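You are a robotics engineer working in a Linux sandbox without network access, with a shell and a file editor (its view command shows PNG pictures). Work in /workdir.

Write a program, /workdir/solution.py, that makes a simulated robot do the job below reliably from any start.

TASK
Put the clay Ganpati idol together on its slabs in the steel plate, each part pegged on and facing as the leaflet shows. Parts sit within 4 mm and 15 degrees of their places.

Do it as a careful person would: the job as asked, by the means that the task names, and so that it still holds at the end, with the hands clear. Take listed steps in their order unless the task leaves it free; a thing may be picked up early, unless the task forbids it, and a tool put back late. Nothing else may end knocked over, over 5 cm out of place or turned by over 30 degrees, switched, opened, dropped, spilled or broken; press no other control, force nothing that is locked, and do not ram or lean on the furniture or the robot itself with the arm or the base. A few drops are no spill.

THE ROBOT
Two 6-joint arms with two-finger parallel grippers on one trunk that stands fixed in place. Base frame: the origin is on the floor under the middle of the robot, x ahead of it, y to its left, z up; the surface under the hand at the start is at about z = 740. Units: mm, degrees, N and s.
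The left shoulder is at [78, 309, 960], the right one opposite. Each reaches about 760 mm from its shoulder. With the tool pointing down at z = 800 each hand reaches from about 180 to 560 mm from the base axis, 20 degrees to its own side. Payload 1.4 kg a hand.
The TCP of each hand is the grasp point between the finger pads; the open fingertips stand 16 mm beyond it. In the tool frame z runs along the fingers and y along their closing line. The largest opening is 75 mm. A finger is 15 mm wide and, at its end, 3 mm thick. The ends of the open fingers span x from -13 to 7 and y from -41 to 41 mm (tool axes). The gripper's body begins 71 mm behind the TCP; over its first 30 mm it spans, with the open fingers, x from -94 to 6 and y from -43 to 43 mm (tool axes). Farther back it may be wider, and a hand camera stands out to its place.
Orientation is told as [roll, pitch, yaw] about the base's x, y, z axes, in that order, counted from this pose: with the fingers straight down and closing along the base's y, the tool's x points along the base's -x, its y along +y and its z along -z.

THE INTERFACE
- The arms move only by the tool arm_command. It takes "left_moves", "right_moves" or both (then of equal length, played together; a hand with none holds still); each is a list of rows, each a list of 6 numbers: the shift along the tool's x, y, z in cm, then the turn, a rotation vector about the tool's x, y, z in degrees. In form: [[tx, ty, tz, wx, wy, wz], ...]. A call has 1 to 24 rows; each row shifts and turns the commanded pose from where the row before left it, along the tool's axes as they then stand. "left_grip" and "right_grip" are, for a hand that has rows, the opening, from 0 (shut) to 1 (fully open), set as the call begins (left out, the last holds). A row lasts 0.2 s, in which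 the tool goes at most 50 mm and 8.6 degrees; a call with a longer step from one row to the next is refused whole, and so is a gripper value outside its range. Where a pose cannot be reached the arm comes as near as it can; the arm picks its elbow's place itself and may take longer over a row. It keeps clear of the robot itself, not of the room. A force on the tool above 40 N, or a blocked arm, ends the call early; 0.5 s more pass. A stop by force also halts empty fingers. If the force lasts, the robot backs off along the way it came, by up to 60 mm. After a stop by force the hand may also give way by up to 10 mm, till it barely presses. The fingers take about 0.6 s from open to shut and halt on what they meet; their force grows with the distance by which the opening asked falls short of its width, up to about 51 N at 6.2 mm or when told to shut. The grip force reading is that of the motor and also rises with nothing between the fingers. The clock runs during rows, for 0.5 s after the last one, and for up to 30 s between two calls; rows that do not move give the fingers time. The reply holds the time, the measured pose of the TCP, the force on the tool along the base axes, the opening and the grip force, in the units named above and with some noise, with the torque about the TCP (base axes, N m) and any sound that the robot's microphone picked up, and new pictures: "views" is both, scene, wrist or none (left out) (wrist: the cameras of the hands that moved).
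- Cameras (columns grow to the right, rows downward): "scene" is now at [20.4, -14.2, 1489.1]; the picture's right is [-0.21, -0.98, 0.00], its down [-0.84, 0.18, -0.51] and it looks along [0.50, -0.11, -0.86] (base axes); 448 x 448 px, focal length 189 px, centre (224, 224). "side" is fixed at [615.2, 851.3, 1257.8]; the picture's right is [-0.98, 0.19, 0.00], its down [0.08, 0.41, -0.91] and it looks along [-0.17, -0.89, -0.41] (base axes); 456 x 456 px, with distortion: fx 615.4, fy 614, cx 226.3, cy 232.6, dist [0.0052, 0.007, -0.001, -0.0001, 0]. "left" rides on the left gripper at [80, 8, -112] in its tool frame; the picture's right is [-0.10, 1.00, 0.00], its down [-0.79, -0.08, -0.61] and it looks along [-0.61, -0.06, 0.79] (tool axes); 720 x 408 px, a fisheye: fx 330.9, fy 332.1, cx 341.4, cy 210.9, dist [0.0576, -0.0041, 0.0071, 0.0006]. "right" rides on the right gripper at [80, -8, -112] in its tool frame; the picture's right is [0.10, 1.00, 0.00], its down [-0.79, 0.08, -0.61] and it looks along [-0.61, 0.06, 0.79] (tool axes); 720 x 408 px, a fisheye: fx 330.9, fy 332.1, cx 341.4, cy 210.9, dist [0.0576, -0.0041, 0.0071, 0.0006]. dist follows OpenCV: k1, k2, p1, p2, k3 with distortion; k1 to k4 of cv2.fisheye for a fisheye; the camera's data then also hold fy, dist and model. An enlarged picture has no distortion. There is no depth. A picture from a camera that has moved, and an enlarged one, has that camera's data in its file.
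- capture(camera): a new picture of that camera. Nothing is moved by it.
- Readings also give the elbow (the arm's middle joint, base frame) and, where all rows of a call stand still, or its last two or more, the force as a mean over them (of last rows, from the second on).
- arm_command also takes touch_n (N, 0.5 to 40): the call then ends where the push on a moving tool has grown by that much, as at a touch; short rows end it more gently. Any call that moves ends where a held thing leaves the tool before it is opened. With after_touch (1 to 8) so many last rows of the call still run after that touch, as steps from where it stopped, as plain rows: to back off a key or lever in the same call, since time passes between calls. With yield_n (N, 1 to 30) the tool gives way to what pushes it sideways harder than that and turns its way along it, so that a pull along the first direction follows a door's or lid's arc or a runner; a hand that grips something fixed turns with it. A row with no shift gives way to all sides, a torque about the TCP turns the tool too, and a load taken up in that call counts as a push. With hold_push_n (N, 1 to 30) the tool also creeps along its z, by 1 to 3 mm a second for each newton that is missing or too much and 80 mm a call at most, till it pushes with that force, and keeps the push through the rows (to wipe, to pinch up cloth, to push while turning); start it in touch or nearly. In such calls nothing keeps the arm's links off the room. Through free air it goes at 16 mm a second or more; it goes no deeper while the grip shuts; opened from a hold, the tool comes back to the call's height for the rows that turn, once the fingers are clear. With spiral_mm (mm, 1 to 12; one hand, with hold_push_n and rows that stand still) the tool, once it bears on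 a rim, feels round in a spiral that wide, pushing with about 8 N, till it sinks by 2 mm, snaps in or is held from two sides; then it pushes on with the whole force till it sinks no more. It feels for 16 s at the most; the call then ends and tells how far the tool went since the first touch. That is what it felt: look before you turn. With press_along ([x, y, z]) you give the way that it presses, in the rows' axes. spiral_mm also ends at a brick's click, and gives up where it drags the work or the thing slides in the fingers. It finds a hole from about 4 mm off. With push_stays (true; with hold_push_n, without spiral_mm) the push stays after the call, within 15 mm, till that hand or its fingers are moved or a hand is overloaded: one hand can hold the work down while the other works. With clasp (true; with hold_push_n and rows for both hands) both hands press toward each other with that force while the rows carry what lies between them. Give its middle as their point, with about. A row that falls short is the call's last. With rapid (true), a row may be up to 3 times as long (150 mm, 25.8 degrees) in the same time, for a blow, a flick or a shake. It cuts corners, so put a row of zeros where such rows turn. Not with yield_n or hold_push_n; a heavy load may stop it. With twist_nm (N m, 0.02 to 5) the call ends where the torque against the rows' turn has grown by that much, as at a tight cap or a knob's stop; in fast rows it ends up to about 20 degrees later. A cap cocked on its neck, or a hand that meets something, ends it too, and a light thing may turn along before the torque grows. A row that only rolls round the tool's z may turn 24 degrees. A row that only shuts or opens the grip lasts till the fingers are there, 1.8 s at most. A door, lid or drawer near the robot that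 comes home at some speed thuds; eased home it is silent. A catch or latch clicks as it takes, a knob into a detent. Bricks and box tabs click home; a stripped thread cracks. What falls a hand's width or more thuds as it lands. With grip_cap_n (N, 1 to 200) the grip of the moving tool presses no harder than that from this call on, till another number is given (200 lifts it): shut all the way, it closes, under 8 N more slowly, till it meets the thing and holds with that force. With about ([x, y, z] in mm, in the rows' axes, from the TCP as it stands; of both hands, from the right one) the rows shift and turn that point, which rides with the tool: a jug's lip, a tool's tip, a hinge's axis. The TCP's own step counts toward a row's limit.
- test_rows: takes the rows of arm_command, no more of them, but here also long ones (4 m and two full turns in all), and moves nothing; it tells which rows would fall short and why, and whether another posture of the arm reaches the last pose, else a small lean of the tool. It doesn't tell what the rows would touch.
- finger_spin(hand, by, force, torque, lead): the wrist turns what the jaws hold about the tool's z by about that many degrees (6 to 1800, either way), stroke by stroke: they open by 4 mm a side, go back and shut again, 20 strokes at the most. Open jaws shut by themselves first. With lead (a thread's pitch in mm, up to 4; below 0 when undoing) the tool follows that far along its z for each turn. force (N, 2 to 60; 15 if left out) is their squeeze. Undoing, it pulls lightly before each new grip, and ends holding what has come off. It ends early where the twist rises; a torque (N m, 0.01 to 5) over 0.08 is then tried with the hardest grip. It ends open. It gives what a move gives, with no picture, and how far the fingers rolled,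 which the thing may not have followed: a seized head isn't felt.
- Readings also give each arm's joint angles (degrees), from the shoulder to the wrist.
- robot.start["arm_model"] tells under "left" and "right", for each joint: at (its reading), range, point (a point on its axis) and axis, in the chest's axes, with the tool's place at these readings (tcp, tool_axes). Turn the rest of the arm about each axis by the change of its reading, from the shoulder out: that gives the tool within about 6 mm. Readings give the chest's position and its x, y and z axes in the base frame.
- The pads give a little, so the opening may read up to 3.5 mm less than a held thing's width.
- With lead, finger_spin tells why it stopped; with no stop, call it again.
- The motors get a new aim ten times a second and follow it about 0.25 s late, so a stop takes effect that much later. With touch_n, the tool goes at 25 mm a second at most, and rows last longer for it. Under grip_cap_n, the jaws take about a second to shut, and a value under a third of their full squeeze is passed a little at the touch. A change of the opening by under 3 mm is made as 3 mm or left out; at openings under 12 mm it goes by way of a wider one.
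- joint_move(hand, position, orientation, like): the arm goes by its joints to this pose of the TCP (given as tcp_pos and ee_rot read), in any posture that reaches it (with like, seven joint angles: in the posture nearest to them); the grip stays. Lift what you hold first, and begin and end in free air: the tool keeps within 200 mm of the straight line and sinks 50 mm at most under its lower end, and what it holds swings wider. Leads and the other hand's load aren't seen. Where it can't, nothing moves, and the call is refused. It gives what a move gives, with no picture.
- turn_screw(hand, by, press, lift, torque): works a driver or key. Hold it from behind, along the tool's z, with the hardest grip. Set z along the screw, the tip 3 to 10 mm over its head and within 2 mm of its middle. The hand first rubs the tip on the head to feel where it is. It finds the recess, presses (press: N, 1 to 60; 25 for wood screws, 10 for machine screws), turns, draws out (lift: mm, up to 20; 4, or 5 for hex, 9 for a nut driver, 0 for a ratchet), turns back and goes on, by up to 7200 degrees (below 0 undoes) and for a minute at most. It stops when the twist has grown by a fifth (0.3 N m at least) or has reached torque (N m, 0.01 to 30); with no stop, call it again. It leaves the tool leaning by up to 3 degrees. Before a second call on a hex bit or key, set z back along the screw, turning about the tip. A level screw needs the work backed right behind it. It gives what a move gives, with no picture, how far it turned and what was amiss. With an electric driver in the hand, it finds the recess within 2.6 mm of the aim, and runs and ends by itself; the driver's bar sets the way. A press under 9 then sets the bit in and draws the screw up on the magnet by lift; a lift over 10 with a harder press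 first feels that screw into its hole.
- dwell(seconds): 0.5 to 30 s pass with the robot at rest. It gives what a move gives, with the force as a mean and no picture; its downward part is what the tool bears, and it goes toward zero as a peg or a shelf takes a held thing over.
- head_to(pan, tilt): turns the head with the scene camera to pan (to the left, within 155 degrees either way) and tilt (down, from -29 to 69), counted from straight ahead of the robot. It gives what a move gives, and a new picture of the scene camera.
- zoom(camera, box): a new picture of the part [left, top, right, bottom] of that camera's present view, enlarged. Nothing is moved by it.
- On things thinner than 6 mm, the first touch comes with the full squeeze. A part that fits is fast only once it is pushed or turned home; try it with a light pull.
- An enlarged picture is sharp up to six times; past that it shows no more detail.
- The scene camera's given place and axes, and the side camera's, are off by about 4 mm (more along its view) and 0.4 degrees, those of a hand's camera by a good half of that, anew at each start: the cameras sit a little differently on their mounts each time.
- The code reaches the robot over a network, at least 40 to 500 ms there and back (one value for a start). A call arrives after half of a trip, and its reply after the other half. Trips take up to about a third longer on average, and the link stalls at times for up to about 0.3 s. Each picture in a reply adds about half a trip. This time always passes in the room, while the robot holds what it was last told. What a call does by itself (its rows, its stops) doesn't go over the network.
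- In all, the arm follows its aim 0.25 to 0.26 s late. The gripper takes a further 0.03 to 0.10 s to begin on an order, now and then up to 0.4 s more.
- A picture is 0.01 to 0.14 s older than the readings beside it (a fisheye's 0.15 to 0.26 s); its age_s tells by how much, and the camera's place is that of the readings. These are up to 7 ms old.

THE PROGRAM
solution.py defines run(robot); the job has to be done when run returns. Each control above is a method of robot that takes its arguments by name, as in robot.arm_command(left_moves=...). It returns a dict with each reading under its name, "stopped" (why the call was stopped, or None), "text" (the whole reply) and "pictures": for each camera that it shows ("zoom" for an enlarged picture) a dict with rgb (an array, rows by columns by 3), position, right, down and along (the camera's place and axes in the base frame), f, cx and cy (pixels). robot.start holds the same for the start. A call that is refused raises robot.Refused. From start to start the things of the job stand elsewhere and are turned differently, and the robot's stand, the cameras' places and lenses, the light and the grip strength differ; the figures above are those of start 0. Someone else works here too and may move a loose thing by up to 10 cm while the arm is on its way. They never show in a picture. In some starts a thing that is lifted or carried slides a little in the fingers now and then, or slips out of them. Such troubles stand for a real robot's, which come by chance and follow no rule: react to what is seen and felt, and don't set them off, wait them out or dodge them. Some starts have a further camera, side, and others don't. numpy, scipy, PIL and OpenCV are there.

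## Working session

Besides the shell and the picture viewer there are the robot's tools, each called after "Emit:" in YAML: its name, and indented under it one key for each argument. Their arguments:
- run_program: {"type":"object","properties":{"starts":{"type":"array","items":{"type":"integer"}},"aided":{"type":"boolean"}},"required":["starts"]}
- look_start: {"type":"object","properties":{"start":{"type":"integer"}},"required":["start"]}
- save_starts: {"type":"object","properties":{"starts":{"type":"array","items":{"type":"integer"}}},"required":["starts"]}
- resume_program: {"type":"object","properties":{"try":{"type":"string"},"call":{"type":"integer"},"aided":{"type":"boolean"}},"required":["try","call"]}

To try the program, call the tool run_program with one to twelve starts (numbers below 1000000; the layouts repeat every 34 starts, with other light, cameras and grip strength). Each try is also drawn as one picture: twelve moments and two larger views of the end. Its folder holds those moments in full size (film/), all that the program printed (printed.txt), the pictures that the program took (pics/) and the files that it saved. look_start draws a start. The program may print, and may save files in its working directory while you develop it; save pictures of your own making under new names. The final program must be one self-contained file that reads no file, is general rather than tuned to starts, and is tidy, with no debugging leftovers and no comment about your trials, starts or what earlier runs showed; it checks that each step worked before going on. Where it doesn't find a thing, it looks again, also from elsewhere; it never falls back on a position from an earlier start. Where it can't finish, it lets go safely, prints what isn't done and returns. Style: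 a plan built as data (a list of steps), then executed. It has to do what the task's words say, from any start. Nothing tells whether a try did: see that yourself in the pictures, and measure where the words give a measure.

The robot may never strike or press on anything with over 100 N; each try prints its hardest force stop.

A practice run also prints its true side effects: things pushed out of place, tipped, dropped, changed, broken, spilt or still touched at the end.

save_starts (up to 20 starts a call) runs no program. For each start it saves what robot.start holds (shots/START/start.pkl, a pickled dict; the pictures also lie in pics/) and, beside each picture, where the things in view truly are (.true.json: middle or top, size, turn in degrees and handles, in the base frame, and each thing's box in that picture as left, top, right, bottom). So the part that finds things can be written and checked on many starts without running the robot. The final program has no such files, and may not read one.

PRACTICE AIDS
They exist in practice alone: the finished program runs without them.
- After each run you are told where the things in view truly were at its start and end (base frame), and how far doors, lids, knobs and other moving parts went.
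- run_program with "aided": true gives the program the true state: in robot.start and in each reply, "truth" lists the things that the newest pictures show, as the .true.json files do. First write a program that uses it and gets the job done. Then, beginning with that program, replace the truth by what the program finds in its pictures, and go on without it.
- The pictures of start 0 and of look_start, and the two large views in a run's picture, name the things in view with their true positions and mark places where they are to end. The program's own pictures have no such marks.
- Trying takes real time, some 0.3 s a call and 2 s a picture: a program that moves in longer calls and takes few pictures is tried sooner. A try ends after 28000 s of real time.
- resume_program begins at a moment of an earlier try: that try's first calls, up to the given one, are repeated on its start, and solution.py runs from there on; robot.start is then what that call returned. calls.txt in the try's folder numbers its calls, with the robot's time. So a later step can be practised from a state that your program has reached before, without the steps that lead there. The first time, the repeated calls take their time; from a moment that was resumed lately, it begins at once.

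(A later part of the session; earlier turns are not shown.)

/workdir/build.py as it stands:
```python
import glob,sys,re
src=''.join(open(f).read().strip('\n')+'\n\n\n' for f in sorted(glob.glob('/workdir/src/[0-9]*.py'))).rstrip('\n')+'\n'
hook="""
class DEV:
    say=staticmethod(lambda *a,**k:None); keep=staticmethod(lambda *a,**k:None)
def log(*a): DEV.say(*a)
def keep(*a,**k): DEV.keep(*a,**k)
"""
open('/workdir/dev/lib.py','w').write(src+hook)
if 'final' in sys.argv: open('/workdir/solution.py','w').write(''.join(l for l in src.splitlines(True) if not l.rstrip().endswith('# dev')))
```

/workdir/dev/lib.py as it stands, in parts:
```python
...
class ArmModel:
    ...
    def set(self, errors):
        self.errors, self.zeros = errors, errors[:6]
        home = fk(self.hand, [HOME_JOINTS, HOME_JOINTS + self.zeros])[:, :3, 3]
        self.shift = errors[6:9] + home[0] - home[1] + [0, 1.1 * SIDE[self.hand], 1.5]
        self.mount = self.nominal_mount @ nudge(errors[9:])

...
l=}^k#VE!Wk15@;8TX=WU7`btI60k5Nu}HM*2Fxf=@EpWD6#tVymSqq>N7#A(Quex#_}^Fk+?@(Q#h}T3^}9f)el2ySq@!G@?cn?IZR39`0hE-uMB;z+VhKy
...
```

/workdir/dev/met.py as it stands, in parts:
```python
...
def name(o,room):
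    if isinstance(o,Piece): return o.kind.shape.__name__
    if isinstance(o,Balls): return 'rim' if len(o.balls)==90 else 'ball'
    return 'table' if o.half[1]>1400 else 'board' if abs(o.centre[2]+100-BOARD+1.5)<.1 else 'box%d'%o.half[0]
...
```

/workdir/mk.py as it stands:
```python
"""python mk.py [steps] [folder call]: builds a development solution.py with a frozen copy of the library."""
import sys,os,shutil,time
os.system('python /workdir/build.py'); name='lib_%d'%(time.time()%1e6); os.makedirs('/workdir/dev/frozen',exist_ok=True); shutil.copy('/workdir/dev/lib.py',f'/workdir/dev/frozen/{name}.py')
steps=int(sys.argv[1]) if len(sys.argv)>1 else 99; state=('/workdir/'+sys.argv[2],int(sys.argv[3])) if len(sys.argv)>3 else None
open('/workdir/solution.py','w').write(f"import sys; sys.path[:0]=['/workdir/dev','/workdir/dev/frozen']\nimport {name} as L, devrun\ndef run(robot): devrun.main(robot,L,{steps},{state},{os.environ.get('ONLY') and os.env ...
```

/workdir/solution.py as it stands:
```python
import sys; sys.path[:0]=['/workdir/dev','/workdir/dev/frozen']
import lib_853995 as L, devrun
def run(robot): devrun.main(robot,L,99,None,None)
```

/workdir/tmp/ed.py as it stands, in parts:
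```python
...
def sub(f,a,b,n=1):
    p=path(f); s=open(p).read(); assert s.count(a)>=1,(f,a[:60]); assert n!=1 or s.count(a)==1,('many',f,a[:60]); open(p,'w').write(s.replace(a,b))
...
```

```bash
cd /workdir && python build.py && cat > tmp/lint.py <<'E'
import ast,sys,builtins,collections,glob
src=''.join(open(f).read().strip('\n')+'\n\n\n' for f in sorted(glob.glob('/workdir/src/[0-9]*.py')))
src=''.join(l for l in src.splitlines(True) if not l.rstrip().endswith('# dev'))
t=ast.parse(src)
top=set()
for n in t.body:
    if isinstance(n,(ast.FunctionDef,ast.ClassDef)): top.add(n.name)
    elif isinstance(n,ast.Assign):
        for x in ast.walk(n):
            if isinstance(x,ast.Name) and isinstance(x.ctx,ast.Store): top.add(x.id)
    elif isinstance(n,(ast.Import,ast.ImportFrom)):
        for a in n.names: top.add((a.asname or a.name).split('.')[0])
loads=collections.Counter(x.id for x in ast.walk(t) if isinstance(x,ast.Name) and isinstance(x.ctx,ast.Load))
attrs=collections.Counter(x.attr for x in ast.walk(t) if isinstance(x,ast.Attribute) and isinstance(x.ctx,ast.Load))
strs={x.value for x in ast.walk(t) if isinstance(x,ast.Constant) and isinstance(x.value,str) and len(x.value)<30}
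print('unused top',[n for n in top if not loads[n]])
for c in t.body:
    if isinstance(c,ast.ClassDef):
        for m in c.body:
            if isinstance(m,ast.FunctionDef) and not attrs[m.name] and not m.name.startswith('__') and m.name not in strs: print('unused method',c.name,m.name)
stores={x.attr for x in ast.walk(t) if isinstance(x,ast.Attribute) and isinstance(x.ctx,ast.Store)}
print('attrs never read',[a for a in stores if not attrs[a]])
def fns(n):
    for x in n.body:
        if isinstance(x,ast.FunctionDef): yield x
        elif isinstance(x,ast.ClassDef): yield from fns(x)
for f in fns(t):
    st={x.id for x in ast.walk(f) if isinstance(x,ast.Name) and isinstance(x.ctx,ast.Store)}
    args={a.arg for x in ast.walk(f) if isinstance(x,ast.arguments) for a in x.args+x.kwonlyargs+([x.vararg] if x.vararg else [])+([x.kwarg] if x.kwarg else [])}
    inner={x.name for x in ast.walk(f) if isinstance(x,ast.FunctionDef)}|{x.name for x in ast.walk(f) if isinstance(x,ast.ExceptHandler) and x.name}
    ld={x.id for x in ast.walk(f) if isinstance(x,ast.Name) and isinstance(x.ctx,ast.Load)}
    called={x.func.id for x in ast.walk(f) if isinstance(x,ast.Call) and isinstance(x.func,ast.Name)}
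    for n in (st|args)&top: print('shadow',f.name,n,'CALLED' if n in called else '')
    for n in ld-st-args-inner-top-set(dir(builtins)): print('UNDEFINED',f.name,n)
    for n in (st|args)-ld-{'_','self'}: print('unused local',f.name,n)
E
python tmp/lint.py; diff -U8 tmp/src_prewrap/75_seating.py src/75_seating.py | tail -45; diff -U8 tmp/src_prewrap/76_job.py src/76_job.py;  diff -U12 tmp/src_prewrap/74_handling.py src/74_handling.py
```

```text
unused top ['OTHER', 'linear_sum_assignment', 'run']
attrs never read ['force']
shadow __init__ step 
shadow __init__ step 
shadow fit step 
shadow fit outline 
shadow fit sign 
shadow find_base turn 
shadow tested outline 
shadow finger_balls finger 
shadow hand_bodies finger 
shadow seat step 
shadow place step 
shadow astray step 
shadow astray turned 
shadow on_peg step 
shadow on_idol step 
shadow way_out step 
shadow grasps_of swing 
shadow rows_to step 
shadow creep step 
shadow __init__ step 
shadow unseated step 
unused local calibrate ways
shadow fit_idol swing 
shadow grasp step 
shadow see_load swing 
shadow __init__ step 
shadow put_on step 
shadow __init__ step 
shadow next_step step 
shadow assemble step 
shadow advance step 
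shadow fetch step 
shadow move_on step 
shadow seat step 
shadow sits step 
shadow audit step 
shadow undone step 
         return len(cheapest([visit])[0]) > 0
 
     def show(self):
         """Holds the halo up beside the idol, which hides its foot at the seat, to learn how it hangs in the fingers."""
         arm = self.arm
         shifts = [(ahead, SIDE[arm.hand] * aside, 50) for aside in (115, 90, -115) for ahead in (0, -35, 30)]
         for tool in shifted(self.tool(), np.array(shifts)):
             q, margin = arm.solve(tool[None])
-            if margin[0] > 3 and arm.allowed(q)[0] and arm.leeway(q, OPEN, self.room.obstacles(), True, arm.load)[0] > 6:
+            if (margin[0] > 3 and arm.allowed(q)[0]
+                    and arm.leeway(q, OPEN, self.room.obstacles(), True, arm.load)[0] > 6):
                 self.rig.approach(arm, tool, 0 * Z)
                 self.post_watcher(tool, 24, (0, 50, 100), 300)
                 if self.observe(8) < 0.5 and self.wary and self.handler.see_load(arm, arm.other) > 8:
                     raise Trouble('it has slid in the fingers')
                 if self.observe(3) > 0.55:
                     self.swing = 0.25
                 return
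 
@@ -139,21 +140,23 @@
         return part[0]
 
     def lower(self, offset):
         """One try to slide the part onto its peg; tells whether it is so far on that it may be let go."""
         def tips_bearer(left):
             """The head and the open hand give way too easily for the arm to feel that; it has to be seen."""
             if self.step.kind in (TRUNK, MODAK) and self.wary and 3.5 < left < length - 3:
                 share = self.shares(3)[1][0]
-                pushes.append(share < 0.45 or (apply(inv(self.room.base), self.foot) - foot) @ self.step.kind.way_in > 2.6)
+                shift = apply(inv(self.room.base), self.foot) - foot
+                pushes.append(share < 0.45 or shift @ self.step.kind.way_in > 2.6)
             return any(pushes)
 
         arm, length, down = self.arm, self.step.length, -self.out
-        way, stride, give = (down, 6, 8) if self.misfit()[0] > length + 7 else (-down, 3, 9 + 6 * (self.step.kind is HALO))
+        above = self.misfit()[0] > length + 7
+        way, stride, give = (down, 6, 8) if above else (-down, 3, 9 + 6 * (self.step.kind is HALO))
         arm.creep(self.tool(length + 7), way, stride, 1.5, give=give, point=self.hole)
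         if self.observe(3) < 0.35 and self.wary:
             raise Trouble('it does not lie in the fingers as it did')
         if arm.solve(np.array([self.tool(), self.tool(length)]))[1].min() < 1:
             raise OutOfReach('the arm cannot hold it square to its seat')
         foot, pushes = apply(inv(self.room.base), self.foot), []
         arm.creep(shifted(self.tool(-1), offset), down, 2.2, 0.8, length + 2.5, point=self.hole,
                   feel=FEEL @ frame(down, X).T, amiss=tips_bearer)
--- tmp/src_prewrap/76_job.py	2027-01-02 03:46:08.680543027 +0000
+++ src/76_job.py	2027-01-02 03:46:08.702344886 +0000
@@ -89,17 +89,18 @@
             return
         planner = Planner(self.rig.arms, self.room, step, piece, self.tried[step.name], self.setbacks[step.name] > 3)
         askew = self.room.on_peg(step, piece) and self.room.astray(step, piece)[1] < 40 and step.kind is not HALO
         choice = askew and planner.first_grasp(direct=True)
         in_place, choice = bool(choice), choice or planner.first_grasp()
         if not choice and (hindrance := planner.hindrance()):
             piece, views = self.scout.find(hindrance[0].kind, hindrance[0].centre)
             its_step = next(other for other in PLAN if other.kind is piece.kind)
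-            planner = Planner(self.rig.arms, self.room, its_step, piece, self.tried[its_step.name], keep_off=hindrance[1])
+            tried = self.tried[its_step.name]
+            planner = Planner(self.rig.arms, self.room, its_step, piece, tried, keep_off=hindrance[1])
             choice = planner.first_grasp()
         if not choice:
             raise Trouble('there is no way to take it')
         arm, grasp, width = choice
         log('PICK', piece.kind.shape.__name__, arm.hand, round(width), round(angle((piece.T @ inv(grasp))[:3, 2], -Z)), 'IN PLACE' * in_place)  # dev
         self.planner = planner
         self.tried[planner.step.name].append(grasp)
         self.handler.take(arm, piece, grasp, width, views)
--- tmp/src_prewrap/74_handling.py	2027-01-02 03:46:08.680617247 +0000
+++ src/74_handling.py	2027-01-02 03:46:08.702003106 +0000
@@ -51,25 +51,26 @@
             for back, step, reach in ((18, 11, 7), (0, 5, 3)):
                 views = self.sight(arm, piece, views, reach, needed=not arm.other.load)
                 goal = backed(piece.T @ inv(grasp), back)
                 low = not arm.other.load and tips_over(piece, goal, opening) < 5
                 left = arm.creep(goal, goal[:3, 2], step, 1.0 + back / 10, give=8)
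                 if left > (8 if low else 3.5):
                     raise Trouble('the fingers met something on their way')
             if low and (left > 3.5 or piece.kind is EAR and piece.T[2, 2] < 0.75):
                 self.touch_down(arm, piece)
             arm.wait(3, grip=0, grip_cap_n=GRIP)
             arm.wait(2)
             log('gripped', round(width, 1), arm.gap, arm.reply[arm.hand + '_finger_force'], (arm.tool - goal)[:3, 3])  # dev
-            if not (6 if piece.kind is HALO else max(width - 8, 1.5)) < arm.gap < width + (2.6 if arm.other.load else 4):
+            least = 6 if piece.kind is HALO else max(width - 8, 1.5)
+            if not least < arm.gap < width + (2.6 if arm.other.load else 4):
                 arm.wait(1, grip=opening)
                 raise Trouble('the fingers did not close on it as they should')
         except Trouble:
             self.withdraw(arm, -arm.tool[:3, 2], (arm.tool - start)[:3, 3] @ arm.tool[:3, 2])
             raise
         held = inv(arm.tool) @ piece.T
         arm.load = Piece(piece.kind, squared(piece.kind, shifted(held, (grasp - held)[1, 3] * Y)))
         arm.load.sure = True
         if piece.kind is HALO:
             arm.wait(2, grip=0, grip_cap_n=FIRM_GRIP)
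 
     @staticmethod
@@ -131,25 +132,26 @@
         load, tool, fits = arm.load, arm.tool, []
         edge_on = abs(load.T[1, 1]) > 0.95 and not watcher
         if load.kind is HALO and edge_on:
             return 0.0
         view = close_ups(arm.held, [(watcher or arm).look(arm.held.centre, 1.15 * load.radius + 22)])[0]
         for swing, reach in HALO_SLIPS if watcher else SLIPS:
             chain = (tool, *loosely(turned(load.T, swing, PINCH), PINCH, (4, 9, 4), (reach / 2.3, 1, reach / 2.3)))
             shots = [Shot(view, (), {load: (load.solid, chain)})]
             slide(shots, chain[2], (reach, 0, reach))
             fit(shots, (4, 3, 2, 1.3, 0.9))
             found, length = agreement(shots, load)
             share = found * min(length / 40, 1)
-            fits.append((share - 0.14 * bool(fits) - norm(swing) / 600, share, length, inv(tool) @ end_of(chain), shots))
+            worth = share - 0.14 * bool(fits) - norm(swing) / 600
+            fits.append((worth, share, length, inv(tool) @ end_of(chain), shots))
             if fits[-1][0] > 0.76:
                 break
         _, share, length, T, shots = max(fits, key=lambda entry: entry[0])
         log('load', len(fits), round(share, 2), (T - load.T)[:3, 3], rotvec((T @ inv(load.T))[:3, :3]), arm.gap)  # dev
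         keep('load', shots)  # dev
         if share < 0.4:
             load.sure = length < 40 or load.kind is EAR and edge_on and share > 0.2
             return 0.0 if load.sure else np.inf
         slid = norm(apply(T, load.solid.points) - apply(load.T, load.solid.points)).mean()
         load.T, load.sure = T, True
         return slid
 
```

```bash
cd /workdir && grep -n "OTHER\|linear_sum_assignment\|\.force\b" src/[0-8]*.py dev/devrun.py | cut -c1-200; grep -n "def calibrate" -A32 src/72_looking.py; grep -n "^def step\|^def outline\|^def sign\|^def swing\|^def finger\b\|^def finger(\|^step\|^outline\|^sign\|^swing\|^finger" src/*.py; head -30 src/10_geometry.py
```

```text
src/10_geometry.py:14:from scipy.optimize import least_squares, linear_sum_assignment
src/10_geometry.py:21:OTHER = {'left': 'right', 'right': 'left'}
src/60_arm.py:53:        self.force = np.array(reply.get(self.hand + '_mean force', reply[self.hand + '_ft_force']))
src/60_arm.py:186:            keep('creep', left, aside, left - told, self.force)  # dev
80:    def calibrate(self):
81-        """Learns the arms' errors from the pegs of the bare slabs, seen in many postures."""
82-        rig, base, sightings = self.rig, self.room.base, []
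83-        for arm in rig.arms:
84-            visited, matched = [arm.q], [True]
85-            while sum(matched) <= 10 and len(visited) < 20:
86-                rig.visit(arm, rig.vantages(arm, apply(base, BASE_PEGS), (200, 400), (25, 88),
87-                                            lambda ways, q: -cdist(q, visited).min(1) / 20))
88-                visited.append(arm.q)
89-                view = arm.look(base[:3, 3] + 25 * Z, 130)
90-                match = match_base_pegs(view, base, 50)
91-                matched.append(bool(match))
92-                if match:
93-                    sightings.append(Sighting(view, arm.posture, *match))
94-                elif not any(matched[-5:]):
95-                    raise Trouble('the slabs are not where they were seen')
96-            log('matched', np.int8(matched))  # dev
97-            rig.step_aside(arm)
98-        models = {arm.hand: arm.model for arm in rig.arms}
99-        misses = calibrate(sightings, models, base)[1] if sightings else []
100-        sightings = [sighting for sighting, miss in zip(sightings, misses) if miss < 2.5]
101-        if min(sum(sighting.view.hand == hand for sighting in sightings) for hand in HANDS) < 5:
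102-            raise Trouble('the pegs on the slabs do not show well enough')
103-        found, misses = calibrate(sightings, models, base)
104-        log('calibrated', misses, (found - base)[:3, 3])  # dev
105-        self.room.move(found @ inv(base))
106-        self.scene_error, rig.doubt = found @ inv(base) @ self.scene_error, 0
107-
108-    def take_vantage(self, arm, centre, pieces, earlier, ranges=(220, 340), elevations=(20, 85)):
109-        """Brings a camera to see a place or the pieces there from another side than earlier pictures did."""
110-        def dislike(ways, _):
111-            return 8 * np.maximum(ways @ sides.T - 0.4, 0).max(1, initial=0) + 3 * (ways[:, 2] - 0.75) ** 2
112-
src/40_solids.py:28:def outline(u, v, corners):
src/42_shapes.py:114:def finger(p):
import base64
import contextlib
import copy
import functools
import itertools
import lzma
import re
from collections import Counter
from dataclasses import dataclass

import cv2
import numpy as np
from scipy import ndimage, sparse
from scipy.optimize import least_squares, linear_sum_assignment
from scipy.spatial import cKDTree
from scipy.spatial.distance import cdist
from scipy.spatial.transform import Rotation
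from scipy.special import expit

HANDS = ('left', 'right')
OTHER = {'left': 'right', 'right': 'left'}
SIDE = {'left': 1, 'right': -1}
X, Y, Z = np.eye(3)
TABLE = 740.0
RANDOM = np.random.default_rng(0)


class Trouble(Exception):
    """A step did not work out; the message tells what was seen or felt."""
```

```bash
cd /workdir && grep -ln "OTHER" dev/*.py | head; cd tmp && cat > e61.py <<'E'
from ed import *
sub('10_geometry',"from scipy.optimize import least_squares, linear_sum_assignment","from scipy.optimize import least_squares")
sub('10_geometry',"OTHER = {'left': 'right', 'right': 'left'}\n","")
sub('60_arm',"reply[self.hand + '_ft_force']))\n","reply[self.hand + '_ft_force']))  # dev\n")
sub('72_looking',"lambda ways, q: -cdist(q, visited)","lambda _, q: -cdist(q, visited)")
E
python e61.py; cd ..; sed -n 44,60p src/60_arm.py; python build.py; python tmp/lint.py | grep -v shadow; time python tmp/p1.py 027_start140:730 2>&1 | tail -12
```

```text
dev/lib.py
dev/lib_oldnet.py
dev/xp.py
        self.lens = View.of(robot.start['pictures'][hand])
        self.aim, self.aim_known = read_pose(robot.start, hand), False
        self.model = ArmModel(hand, inv(self.aim) @ self.lens.T)
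        self.other, self.load, self.barred = None, None, np.zeros((0, 6))
        self.note(robot.start)

    def note(self, reply):
        self.reply, self.motors = reply, ik(self.hand, read_pose(reply, self.hand))[0]
        self.gap = reply[self.hand + '_finger_gap']
        self.force = np.array(reply.get(self.hand + '_mean force', reply[self.hand + '_ft_force']))  # dev
        return reply

    @property
    def lag(self):
        return ik(self.hand, self.aim)[0] - self.motors

    @property
unused top ['run']
attrs never read []
027_start140:730 [445. 101. 763.] 8s right pad [-0.6 -4.9  4.5] z [ 0.4  0.2 -0.9] y [-0.5  0.9  0. ] w39 | direct [13.0, left, 10.1, right] detours left 20 [37.1, rest, 13.7, rest, 11.6, rest, 29.5, pass] detours right 7 [41.7, rest, 18.4, rest, 16.3, rest]
real	0m14.320s
user	0m14.322s
sys	0m0.151s
```

```bash
cd /workdir && rm -f STOP KILL && rm -rf src_028 && cp -r src src_028 && python mk.py && cat solution.py && df -h /workdir | tail -1 && du -sh runs
```

```text
import sys; sys.path[:0]=['/workdir/dev','/workdir/dev/frozen']
import lib_861629 as L, devrun
def run(robot): devrun.main(robot,L,99,None,None)
/dev/vda        252G   13G   69G  16% /
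11G	runs
```

Emit:
run_program:
  starts: [146,147,148,149,150,151,152,153,154,155]

```text
start 146: the program ran to its end; ended at 3056 s after 2322 calls; force stops 0; side effects: none; picture: runs/028_start146/film.png
truly, at the start (base frame, mm): idol base middle [409.0, -252.0, 760.0], turned -90.0 degrees; belly ball middle [428.0, -10.0, 780.0], turned -90.0 degrees; chest piece middle [434.0, -465.0, 773.0], turned 19.0 degrees; right leg middle [259.0, 18.0, 769.0], turned -82.0 degrees; blessing arm middle [255.0, 208.0, 764.0], turned 88.0 degrees; bolster middle [350.0, 203.0, 757.0], turned -127.0 degrees; ear middle [432.0, 221.0, 745.0], turned -107.0 degrees; left leg middle [324.0, -490.0, 769.0], turned -128.0 degrees; open-handed arm middle [302.0, -581.0, 776.0], turned -90.0 degrees; bolster middle [390.0, -630.0, 763.0], turned -86.0 degrees; ear middle [472.0, -544.0, 773.0], turned -165.0 degrees; elephant head middle [543.0, 12.0, 778.0], turned -160.0 degrees; trunk middle [599.0, 187.0, 756.0], turned 166.0 degrees; crown middle [624.0, -515.0, 762.0], turned 172.0 degrees; little modak middle [236.0, -623.0, 752.0], turned -73.0 degrees; little mouse middle [433.0, 124.0, 761.0], turned -83.0 degrees
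truly, at the end (base frame, mm): idol base middle [409.0, -252.0, 760.0], turned -90.0 degrees; belly ball middle [420.0, -252.0, 795.0], turned -90.0 degrees; chest piece middle [421.0, -252.0, 831.0], turned -92.0 degrees; right leg middle [398.0, -214.0, 784.0], turned -90.0 degrees; blessing arm middle [401.0, -199.0, 814.0], turned -90.0 degrees; bolster middle [454.0, -196.0, 778.0], turned -90.0 degrees; ear middle [422.0, -299.0, 861.0], turned -89.0 degrees; left leg middle [398.0, -290.0, 784.0], turned -92.0 degrees; open-handed arm middle [392.0, -306.0, 814.0], turned -90.0 degrees; bolster middle [453.0, -308.0, 778.0], turned 90.0 degrees; ear middle [425.0, -205.0, 860.0], turned 87.0 degrees; elephant head middle [419.0, -253.0, 866.0], turned -89.0 degrees; trunk middle [395.0, -262.0, 835.0], turned -91.0 degrees; crown middle [422.0, -252.0, 901.0], turned -173.0 degrees; little modak middle [362.0, -304.0, 810.0], turned -126.0 degrees; little mouse middle [338.0, -288.0, 764.0], turned -88.0 degrees
mouse: it does not lie in the fingers as it did
mouse: it does not lie in the fingers as it did
halo: it is not where it was seen
The idol is put together.

start 147: the program ran to its end; ended at 3379 s after 2233 calls; force stops 0; side effects: none; picture: runs/028_start147/film.png
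truly, at the start (base frame, mm): idol base middle [476.0, -238.0, 760.0], turned -90.0 degrees; belly ball middle [473.0, -8.0, 780.0], turned -88.0 degrees; chest piece middle [478.0, -485.0, 773.0], turned -78.0 degrees; right leg middle [315.0, -7.0, 769.0], turned -62.0 degrees; blessing arm middle [459.0, 125.0, 776.0], turned 151.0 degrees; bolster middle [335.0, 202.0, 757.0], turned -114.0 degrees; ear middle [478.0, 226.0, 745.0], turned 175.0 degrees; left leg middle [375.0, -498.0, 769.0], turned 121.0 degrees; open-handed arm middle [352.0, -581.0, 776.0], turned -90.0 degrees; bolster middle [503.0, -559.0, 763.0], turned -164.0 degrees; ear middle [435.0, -625.0, 773.0], turned -9.0 degrees; elephant head middle [544.0, 104.0, 778.0], turned 105.0 degrees; trunk middle [633.0, 89.0, 750.0], turned 28.0 degrees; crown middle [666.0, -513.0, 762.0], turned -41.0 degrees; little modak middle [300.0, -683.0, 751.0], turned 174.0 degrees; little mouse middle [356.0, 145.0, 761.0], turned 12.0 degrees
truly, at the end (base frame, mm): idol base middle [476.0, -238.0, 760.0], turned -90.0 degrees; belly ball middle [488.0, -238.0, 795.0], turned -87.0 degrees; chest piece middle [488.0, -238.0, 831.0], turned -89.0 degrees; right leg middle [464.0, -200.0, 784.0], turned -89.0 degrees; blessing arm middle [467.0, -184.0, 814.0], turned -89.0 degrees; bolster middle [522.0, -293.0, 778.0], turned 91.0 degrees; ear middle [491.0, -285.0, 860.0], turned -90.0 degrees; left leg middle [465.0, -275.0, 784.0], turned -90.0 degrees; open-handed arm middle [459.0, -291.0, 814.0], turned -90.0 degrees; bolster middle [521.0, -181.0, 778.0], turned -89.0 degrees; ear middle [492.0, -190.0, 860.0], turned 85.0 degrees; elephant head middle [487.0, -238.0, 866.0], turned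 -90.0 degrees; trunk middle [463.0, -247.0, 835.0], turned -91.0 degrees; crown middle [489.0, -238.0, 901.0], turned 39.0 degrees; little modak middle [430.0, -289.0, 810.0], turned -104.0 degrees; little mouse middle [406.0, -275.0, 764.0], turned -90.0 degrees
trunk: it is not where it was seen
trunk: there is no way to take it
The idol is put together.

start 148: the program ran to its end; ended at 5401 s after 3989 calls; force stops 0; side effects: idol bolster right on the floor; picture: runs/028_start148/film.png
truly, at the start (base frame, mm): idol base middle [524.0, -137.0, 760.0], turned -90.0 degrees; belly ball middle [525.0, 91.0, 780.0], turned -90.0 degrees; chest piece middle [508.0, -350.0, 773.0], turned 75.0 degrees; right leg middle [350.0, 164.0, 769.0], turned 153.0 degrees; blessing arm middle [438.0, 340.0, 764.0], turned -142.0 degrees; bolster middle [360.0, 338.0, 751.0], turned 13.0 degrees; ear middle [473.0, 244.0, 773.0], turned 176.0 degrees; left leg middle [392.0, -366.0, 769.0], turned 116.0 degrees; open-handed arm middle [398.0, -487.0, 776.0], turned -87.0 degrees; bolster middle [520.0, -467.0, 763.0], turned 3.0 degrees; ear middle [583.0, -517.0, 773.0], turned -164.0 degrees; elephant head middle [655.0, 131.0, 778.0], turned 21.0 degrees; trunk middle [751.0, 234.0, 756.0], turned 104.0 degrees; crown middle [735.0, -451.0, 762.0], turned -90.0 degrees; little modak middle [481.0, -555.0, 763.0], turned 177.0 degrees; little mouse middle [490.0, 188.0, 761.0], turned 73.0 degrees
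truly, at the end (base frame, mm): idol base middle [524.0, -137.0, 760.0], turned -90.0 degrees; belly ball middle [536.0, -137.0, 795.0], turned -89.0 degrees; chest piece middle [536.0, -137.0, 831.0], turned -94.0 degrees; right leg middle [512.0, -100.0, 784.0], turned -90.0 degrees; blessing arm middle [515.0, -85.0, 814.0], turned -88.0 degrees; bolster middle [319.0, -5.0, 10.0], turned 21.0 degrees; ear middle [540.0, -90.0, 860.0], turned 93.0 degrees; left leg middle [513.0, -177.0, 784.0], turned -96.0 degrees; open-handed arm middle [506.0, -192.0, 814.0], turned -91.0 degrees; bolster middle [569.0, -82.0, 778.0], turned 91.0 degrees; ear middle [545.0, -182.0, 860.0], turned -55.0 degrees; elephant head middle [534.0, -138.0, 866.0], turned -88.0 degrees; trunk middle [510.0, -148.0, 835.0], turned -90.0 degrees; crown middle [725.0, -452.0, 762.0], turned -64.0 degrees; little modak middle [478.0, -190.0, 810.0], turned -139.0 degrees; little mouse middle [453.0, -174.0, 764.0], turned -83.0 degrees
left bolster: the right arm stopped in row 5 (right hand): the held thing left the tool; the commanded pose is now the measured one
left bolster: it is nowhere to be seen
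right ear: it does not sit as it should
right ear: it is not where it was seen
crown: the fingers did not close on it as they should
crown: the fingers did not close on it as they should
crown: the fingers did not close on it as they should
crown: the fingers did not close on it as they should
crown: the fingers did not close on it as they should
crown: the fingers did not close on it as they should
trunk: it does not sit as it should
left ear: it does not sit as it should
left bolster: it is nowhere to be seen

start 149: the program ran to its end; ended at 2869 s after 2012 calls; force stops 0; side effects: none; picture: runs/028_start149/film.png
truly, at the start (base frame, mm): idol base middle [422.0, -149.0, 760.0], turned -91.0 degrees; belly ball middle [428.0, 90.0, 780.0], turned -90.0 degrees; chest piece middle [428.0, -385.0, 773.0], turned -78.0 degrees; right leg middle [268.0, 83.0, 769.0], turned 159.0 degrees; blessing arm middle [406.0, 272.0, 776.0], turned 175.0 degrees; bolster middle [369.0, 349.0, 751.0], turned 153.0 degrees; ear middle [281.0, 247.0, 773.0], turned -142.0 degrees; left leg middle [300.0, -369.0, 769.0], turned 6.0 degrees; open-handed arm middle [302.0, -481.0, 776.0], turned -90.0 degrees; bolster middle [396.0, -491.0, 763.0], turned -119.0 degrees; ear middle [453.0, -520.0, 773.0], turned -90.0 degrees; elephant head middle [505.0, 60.0, 778.0], turned -3.0 degrees; trunk middle [517.0, 169.0, 771.0], turned -41.0 degrees; crown middle [523.0, -360.0, 774.0], turned -90.0 degrees; little modak middle [383.0, -548.0, 763.0], turned -11.0 degrees; little mouse middle [283.0, 361.0, 749.0], turned -58.0 degrees
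truly, at the end (base frame, mm): idol base middle [422.0, -149.0, 760.0], turned -91.0 degrees; belly ball middle [434.0, -149.0, 795.0], turned -91.0 degrees; chest piece middle [434.0, -149.0, 831.0], turned -91.0 degrees; right leg middle [411.0, -112.0, 784.0], turned -91.0 degrees; blessing arm middle [415.0, -97.0, 814.0], turned -91.0 degrees; bolster middle [467.0, -206.0, 778.0], turned 90.0 degrees; ear middle [435.0, -196.0, 860.0], turned -91.0 degrees; left leg middle [410.0, -187.0, 784.0], turned -91.0 degrees; open-handed arm middle [404.0, -201.0, 814.0], turned -92.0 degrees; bolster middle [468.0, -94.0, 778.0], turned 90.0 degrees; ear middle [437.0, -102.0, 861.0], turned 89.0 degrees; elephant head middle [432.0, -149.0, 866.0], turned -91.0 degrees; trunk middle [409.0, -158.0, 835.0], turned -90.0 degrees; crown middle [434.0, -149.0, 901.0], turned -60.0 degrees; little modak middle [376.0, -199.0, 810.0], turned 55.0 degrees; little mouse middle [352.0, -185.0, 764.0], turned -92.0 degrees
left ear: the right arm stopped in row 5 (right hand): the held thing left the tool; the commanded pose is now the measured one
The idol is put together.

start 150: the program ran to its end; ended at 3863 s after 2581 calls; force stops 0; side effects: none; picture: runs/028_start150/film.png
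truly, at the start (base frame, mm): idol base middle [417.0, -181.0, 760.0], turned -89.0 degrees; belly ball middle [420.0, 44.0, 780.0], turned -91.0 degrees; chest piece middle [464.0, -425.0, 773.0], turned 14.0 degrees; right leg middle [285.0, 65.0, 769.0], turned 144.0 degrees; blessing arm middle [473.0, 211.0, 776.0], turned 82.0 degrees; bolster middle [372.0, 145.0, 763.0], turned 108.0 degrees; ear middle [344.0, 322.0, 745.0], turned 18.0 degrees; left leg middle [335.0, -408.0, 769.0], turned -166.0 degrees; open-handed arm middle [302.0, -531.0, 776.0], turned -90.0 degrees; bolster middle [491.0, -501.0, 763.0], turned -75.0 degrees; ear middle [430.0, -588.0, 773.0], turned -61.0 degrees; elephant head middle [585.0, 87.0, 771.0], turned 76.0 degrees; trunk middle [586.0, 205.0, 751.0], turned 24.0 degrees; crown middle [612.0, -498.0, 762.0], turned -167.0 degrees; little modak middle [283.0, -595.0, 763.0], turned -90.0 degrees; little mouse middle [268.0, 179.0, 761.0], turned 175.0 degrees
truly, at the end (base frame, mm): idol base middle [417.0, -181.0, 760.0], turned -89.0 degrees; belly ball middle [429.0, -181.0, 795.0], turned -90.0 degrees; chest piece middle [429.0, -181.0, 831.0], turned -87.0 degrees; right leg middle [404.0, -144.0, 784.0], turned -89.0 degrees; blessing arm middle [407.0, -128.0, 814.0], turned -88.0 degrees; bolster middle [461.0, -124.0, 778.0], turned 91.0 degrees; ear middle [433.0, -228.0, 860.0], turned -89.0 degrees; left leg middle [406.0, -219.0, 784.0], turned -90.0 degrees; open-handed arm middle [401.0, -235.0, 814.0], turned -90.0 degrees; bolster middle [463.0, -236.0, 778.0], turned 91.0 degrees; ear middle [430.0, -134.0, 860.0], turned 90.0 degrees; elephant head middle [427.0, -181.0, 866.0], turned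 -89.0 degrees; trunk middle [405.0, -190.0, 835.0], turned -89.0 degrees; crown middle [430.0, -181.0, 901.0], turned -111.0 degrees; little modak middle [372.0, -234.0, 810.0], turned -9.0 degrees; little mouse middle [348.0, -219.0, 764.0], turned -89.0 degrees
head: the left arm stopped in row 4 (left hand): the held thing left the tool; the commanded pose is now the measured one
right ear: the right arm stopped in row 4 (right hand): the held thing left the tool; the commanded pose is now the measured one
right ear: the left arm stopped in row 12 (left hand): the held thing left the tool; the commanded pose is now the measured one
The idol is put together.

start 151: the program ran to its end; ended at 3141 s after 1992 calls; force stops 0; side effects: none; picture: runs/028_start151/film.png
truly, at the start (base frame, mm): idol base middle [489.0, -80.0, 760.0], turned -89.0 degrees; belly ball middle [528.0, 140.0, 780.0], turned -90.0 degrees; chest piece middle [524.0, -303.0, 773.0], turned -82.0 degrees; right leg middle [333.0, 133.0, 764.0], turned 109.0 degrees; blessing arm middle [494.0, 324.0, 776.0], turned 108.0 degrees; bolster middle [570.0, 248.0, 763.0], turned -176.0 degrees; ear middle [528.0, 365.0, 745.0], turned 137.0 degrees; left leg middle [403.0, -331.0, 769.0], turned -99.0 degrees; open-handed arm middle [394.0, -425.0, 776.0], turned -93.0 degrees; bolster middle [504.0, -383.0, 763.0], turned -34.0 degrees; ear middle [557.0, -476.0, 773.0], turned 112.0 degrees; elephant head middle [723.0, 237.0, 766.0], turned 112.0 degrees; trunk middle [656.0, 230.0, 756.0], turned -69.0 degrees; crown middle [621.0, -314.0, 774.0], turned -93.0 degrees; little modak middle [376.0, -525.0, 751.0], turned -26.0 degrees; little mouse middle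 [361.0, 363.0, 749.0], turned 101.0 degrees
truly, at the end (base frame, mm): idol base middle [489.0, -80.0, 760.0], turned -89.0 degrees; belly ball middle [501.0, -80.0, 795.0], turned -89.0 degrees; chest piece middle [501.0, -80.0, 831.0], turned -89.0 degrees; right leg middle [476.0, -43.0, 784.0], turned -88.0 degrees; blessing arm middle [479.0, -28.0, 814.0], turned -89.0 degrees; bolster middle [532.0, -23.0, 778.0], turned -91.0 degrees; ear middle [501.0, -33.0, 860.0], turned 93.0 degrees; left leg middle [478.0, -118.0, 784.0], turned -89.0 degrees; open-handed arm middle [472.0, -133.0, 814.0], turned -90.0 degrees; bolster middle [535.0, -135.0, 778.0], turned -89.0 degrees; ear middle [504.0, -127.0, 861.0], turned -89.0 degrees; elephant head middle [499.0, -81.0, 866.0], turned -89.0 degrees; trunk middle [476.0, -90.0, 835.0], turned -89.0 degrees; crown middle [501.0, -81.0, 901.0], turned -105.0 degrees; little modak middle [443.0, -132.0, 810.0], turned 29.0 degrees; little mouse middle [419.0, -119.0, 764.0], turned -88.0 degrees
The idol is put together.

start 152: the program ran to its end; ended at 2651 s after 1982 calls; force stops 0; side effects: none; picture: runs/028_start152/film.png
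truly, at the start (base frame, mm): idol base middle [417.0, -243.0, 760.0], turned -93.0 degrees; belly ball middle [408.0, -9.0, 780.0], turned -92.0 degrees; chest piece middle [380.0, -550.0, 773.0], turned -85.0 degrees; right leg middle [292.0, -18.0, 769.0], turned -13.0 degrees; blessing arm middle [266.0, 106.0, 776.0], turned 7.0 degrees; bolster middle [279.0, 263.0, 751.0], turned -135.0 degrees; ear middle [428.0, 155.0, 773.0], turned -17.0 degrees; left leg middle [294.0, -490.0, 769.0], turned 165.0 degrees; open-handed arm middle [302.0, -581.0, 776.0], turned -90.0 degrees; bolster middle [390.0, -630.0, 763.0], turned -86.0 degrees; ear middle [461.0, -583.0, 773.0], turned -70.0 degrees; elephant head middle [608.0, 103.0, 767.0], turned -113.0 degrees; trunk middle [600.0, -5.0, 746.0], turned 35.0 degrees; crown middle [523.0, -460.0, 774.0], turned -90.0 degrees; little modak middle [253.0, -657.0, 763.0], turned 33.0 degrees; little mouse middle [348.0, 161.0, 761.0], turned -125.0 degrees
truly, at the end (base frame, mm): idol base middle [417.0, -243.0, 760.0], turned -93.0 degrees; belly ball middle [429.0, -243.0, 795.0], turned -100.0 degrees; chest piece middle [429.0, -243.0, 831.0], turned -91.0 degrees; right leg middle [408.0, -204.0, 784.0], turned -91.0 degrees; blessing arm middle [412.0, -189.0, 814.0], turned -92.0 degrees; bolster middle [460.0, -301.0, 778.0], turned 88.0 degrees; ear middle [432.0, -196.0, 860.0], turned 91.0 degrees; left leg middle [404.0, -280.0, 784.0], turned -93.0 degrees; open-handed arm middle [397.0, -295.0, 814.0], turned -91.0 degrees; bolster middle [465.0, -189.0, 778.0], turned 87.0 degrees; ear middle [431.0, -290.0, 860.0], turned -89.0 degrees; elephant head middle [427.0, -242.0, 866.0], turned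 -95.0 degrees; trunk middle [404.0, -250.0, 835.0], turned -95.0 degrees; crown middle [430.0, -243.0, 901.0], turned -96.0 degrees; little modak middle [368.0, -293.0, 810.0], turned 112.0 degrees; little mouse middle [345.0, -276.0, 764.0], turned -91.0 degrees
trunk: it does not sit as it should
The idol is put together.

start 153: the program ran to its end; ended at 3641 s after 2227 calls; force stops 0; side effects: none; picture: runs/028_start153/film.png
truly, at the start (base frame, mm): idol base middle [504.0, -144.0, 760.0], turned -92.0 degrees; belly ball middle [516.0, 89.0, 780.0], turned -90.0 degrees; chest piece middle [496.0, -394.0, 773.0], turned -113.0 degrees; right leg middle [395.0, 106.0, 769.0], turned -84.0 degrees; blessing arm middle [452.0, 352.0, 764.0], turned 24.0 degrees; bolster middle [380.0, 248.0, 763.0], turned 113.0 degrees; ear middle [545.0, 187.0, 773.0], turned -42.0 degrees; left leg middle [400.0, -352.0, 769.0], turned 176.0 degrees; open-handed arm middle [402.0, -481.0, 776.0], turned -90.0 degrees; bolster middle [502.0, -486.0, 763.0], turned 39.0 degrees; ear middle [549.0, -536.0, 773.0], turned -17.0 degrees; elephant head middle [617.0, 186.0, 778.0], turned 90.0 degrees; trunk middle [706.0, 161.0, 756.0], turned -10.0 degrees; crown middle [623.0, -360.0, 774.0], turned -90.0 degrees; little modak middle [470.0, -548.0, 763.0], turned -11.0 degrees; little mouse middle [521.0, 344.0, 749.0], turned -60.0 degrees
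truly, at the end (base frame, mm): idol base middle [504.0, -144.0, 760.0], turned -92.0 degrees; belly ball middle [516.0, -145.0, 795.0], turned -93.0 degrees; chest piece middle [517.0, -145.0, 831.0], turned -91.0 degrees; right leg middle [494.0, -107.0, 784.0], turned -92.0 degrees; blessing arm middle [498.0, -92.0, 814.0], turned -91.0 degrees; bolster middle [551.0, -90.0, 778.0], turned 89.0 degrees; ear middle [521.0, -98.0, 860.0], turned 88.0 degrees; left leg middle [492.0, -181.0, 784.0], turned -91.0 degrees; open-handed arm middle [486.0, -196.0, 814.0], turned -91.0 degrees; bolster middle [548.0, -202.0, 778.0], turned 88.0 degrees; ear middle [518.0, -192.0, 861.0], turned -92.0 degrees; elephant head middle [515.0, -145.0, 866.0], turned -93.0 degrees; trunk middle [492.0, -153.0, 835.0], turned -92.0 degrees; crown middle [517.0, -145.0, 901.0], turned -74.0 degrees; little modak middle [457.0, -194.0, 810.0], turned -46.0 degrees; little mouse middle [433.0, -179.0, 764.0], turned -91.0 degrees
trunk: it is not where it was seen
The idol is put together.

start 154: the program ran to its end; ended at 3213 s after 2187 calls; force stops 0; side effects: none; picture: runs/028_start154/film.png
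truly, at the start (base frame, mm): idol base middle [433.0, -190.0, 760.0], turned -90.0 degrees; belly ball middle [428.0, 40.0, 780.0], turned -90.0 degrees; chest piece middle [418.0, -422.0, 773.0], turned 124.0 degrees; right leg middle [242.0, 94.0, 768.0], turned -28.0 degrees; blessing arm middle [310.0, 194.0, 776.0], turned -19.0 degrees; bolster middle [328.0, 305.0, 751.0], turned 118.0 degrees; ear middle [240.0, 310.0, 745.0], turned 37.0 degrees; left leg middle [297.0, -437.0, 769.0], turned -98.0 degrees; open-handed arm middle [288.0, -531.0, 776.0], turned -92.0 degrees; bolster middle [375.0, -583.0, 763.0], turned -88.0 degrees; ear middle [412.0, -505.0, 773.0], turned 104.0 degrees; elephant head middle [621.0, 167.0, 767.0], turned -177.0 degrees; trunk middle [502.0, 242.0, 768.0], turned 129.0 degrees; crown middle [514.0, -418.0, 774.0], turned -92.0 degrees; little modak middle [273.0, -617.0, 763.0], turned -91.0 degrees; little mouse middle [462.0, 259.0, 748.0], turned -9.0 degrees
truly, at the end (base frame, mm): idol base middle [433.0, -190.0, 760.0], turned -90.0 degrees; belly ball middle [445.0, -190.0, 795.0], turned -89.0 degrees; chest piece middle [445.0, -190.0, 831.0], turned -91.0 degrees; right leg middle [422.0, -152.0, 784.0], turned -90.0 degrees; blessing arm middle [425.0, -137.0, 814.0], turned -89.0 degrees; bolster middle [478.0, -246.0, 778.0], turned -89.0 degrees; ear middle [448.0, -237.0, 860.0], turned -85.0 degrees; left leg middle [422.0, -228.0, 784.0], turned -91.0 degrees; open-handed arm middle [416.0, -243.0, 814.0], turned -91.0 degrees; bolster middle [478.0, -134.0, 778.0], turned 90.0 degrees; ear middle [447.0, -143.0, 860.0], turned 91.0 degrees; elephant head middle [443.0, -190.0, 866.0], turned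 -90.0 degrees; trunk middle [420.0, -200.0, 835.0], turned -90.0 degrees; crown middle [445.0, -190.0, 901.0], turned -62.0 degrees; little modak middle [388.0, -242.0, 810.0], turned -18.0 degrees; little mouse middle [363.0, -227.0, 764.0], turned -89.0 degrees
The idol is put together.

start 155: the program ran to its end; ended at 4196 s after 2223 calls; force stops 0; side effects: none; picture: runs/028_start155/film.png
truly, at the start (base frame, mm): idol base middle [483.0, -140.0, 760.0], turned -90.0 degrees; belly ball middle [478.0, 90.0, 780.0], turned -90.0 degrees; chest piece middle [530.0, -375.0, 773.0], turned -152.0 degrees; right leg middle [333.0, 86.0, 769.0], turned 98.0 degrees; blessing arm middle [417.0, 345.0, 764.0], turned 66.0 degrees; bolster middle [478.0, 189.0, 763.0], turned -176.0 degrees; ear middle [552.0, 338.0, 745.0], turned -43.0 degrees; left leg middle [348.0, -355.0, 769.0], turned 35.0 degrees; open-handed arm middle [352.0, -481.0, 776.0], turned -90.0 degrees; bolster middle [476.0, -453.0, 763.0], turned -102.0 degrees; ear middle [422.0, -458.0, 773.0], turned 93.0 degrees; elephant head middle [559.0, 54.0, 778.0], turned -113.0 degrees; trunk middle [714.0, 110.0, 756.0], turned 82.0 degrees; crown middle [656.0, -416.0, 762.0], turned 76.0 degrees; little modak middle [398.0, -536.0, 763.0], turned 124.0 degrees; little mouse middle [413.0, 282.0, 761.0], turned 113.0 degrees
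truly, at the end (base frame, mm): idol base middle [483.0, -140.0, 760.0], turned -90.0 degrees; belly ball middle [495.0, -139.0, 795.0], turned -90.0 degrees; chest piece middle [496.0, -139.0, 831.0], turned -89.0 degrees; right leg middle [473.0, -101.0, 784.0], turned -84.0 degrees; blessing arm middle [475.0, -86.0, 814.0], turned -91.0 degrees; bolster middle [528.0, -84.0, 778.0], turned -91.0 degrees; ear middle [497.0, -186.0, 860.0], turned -93.0 degrees; left leg middle [472.0, -177.0, 784.0], turned -90.0 degrees; open-handed arm middle [467.0, -192.0, 814.0], turned -90.0 degrees; bolster middle [528.0, -196.0, 778.0], turned -89.0 degrees; ear middle [497.0, -92.0, 860.0], turned 91.0 degrees; elephant head middle [494.0, -139.0, 866.0], turned -91.0 degrees; trunk middle [471.0, -148.0, 835.0], turned -90.0 degrees; crown middle [496.0, -139.0, 901.0], turned 118.0 degrees; little modak middle [438.0, -191.0, 810.0], turned 88.0 degrees; little mouse middle [414.0, -176.0, 764.0], turned -91.0 degrees
right ear: it does not sit as it should
The idol is put together.
```

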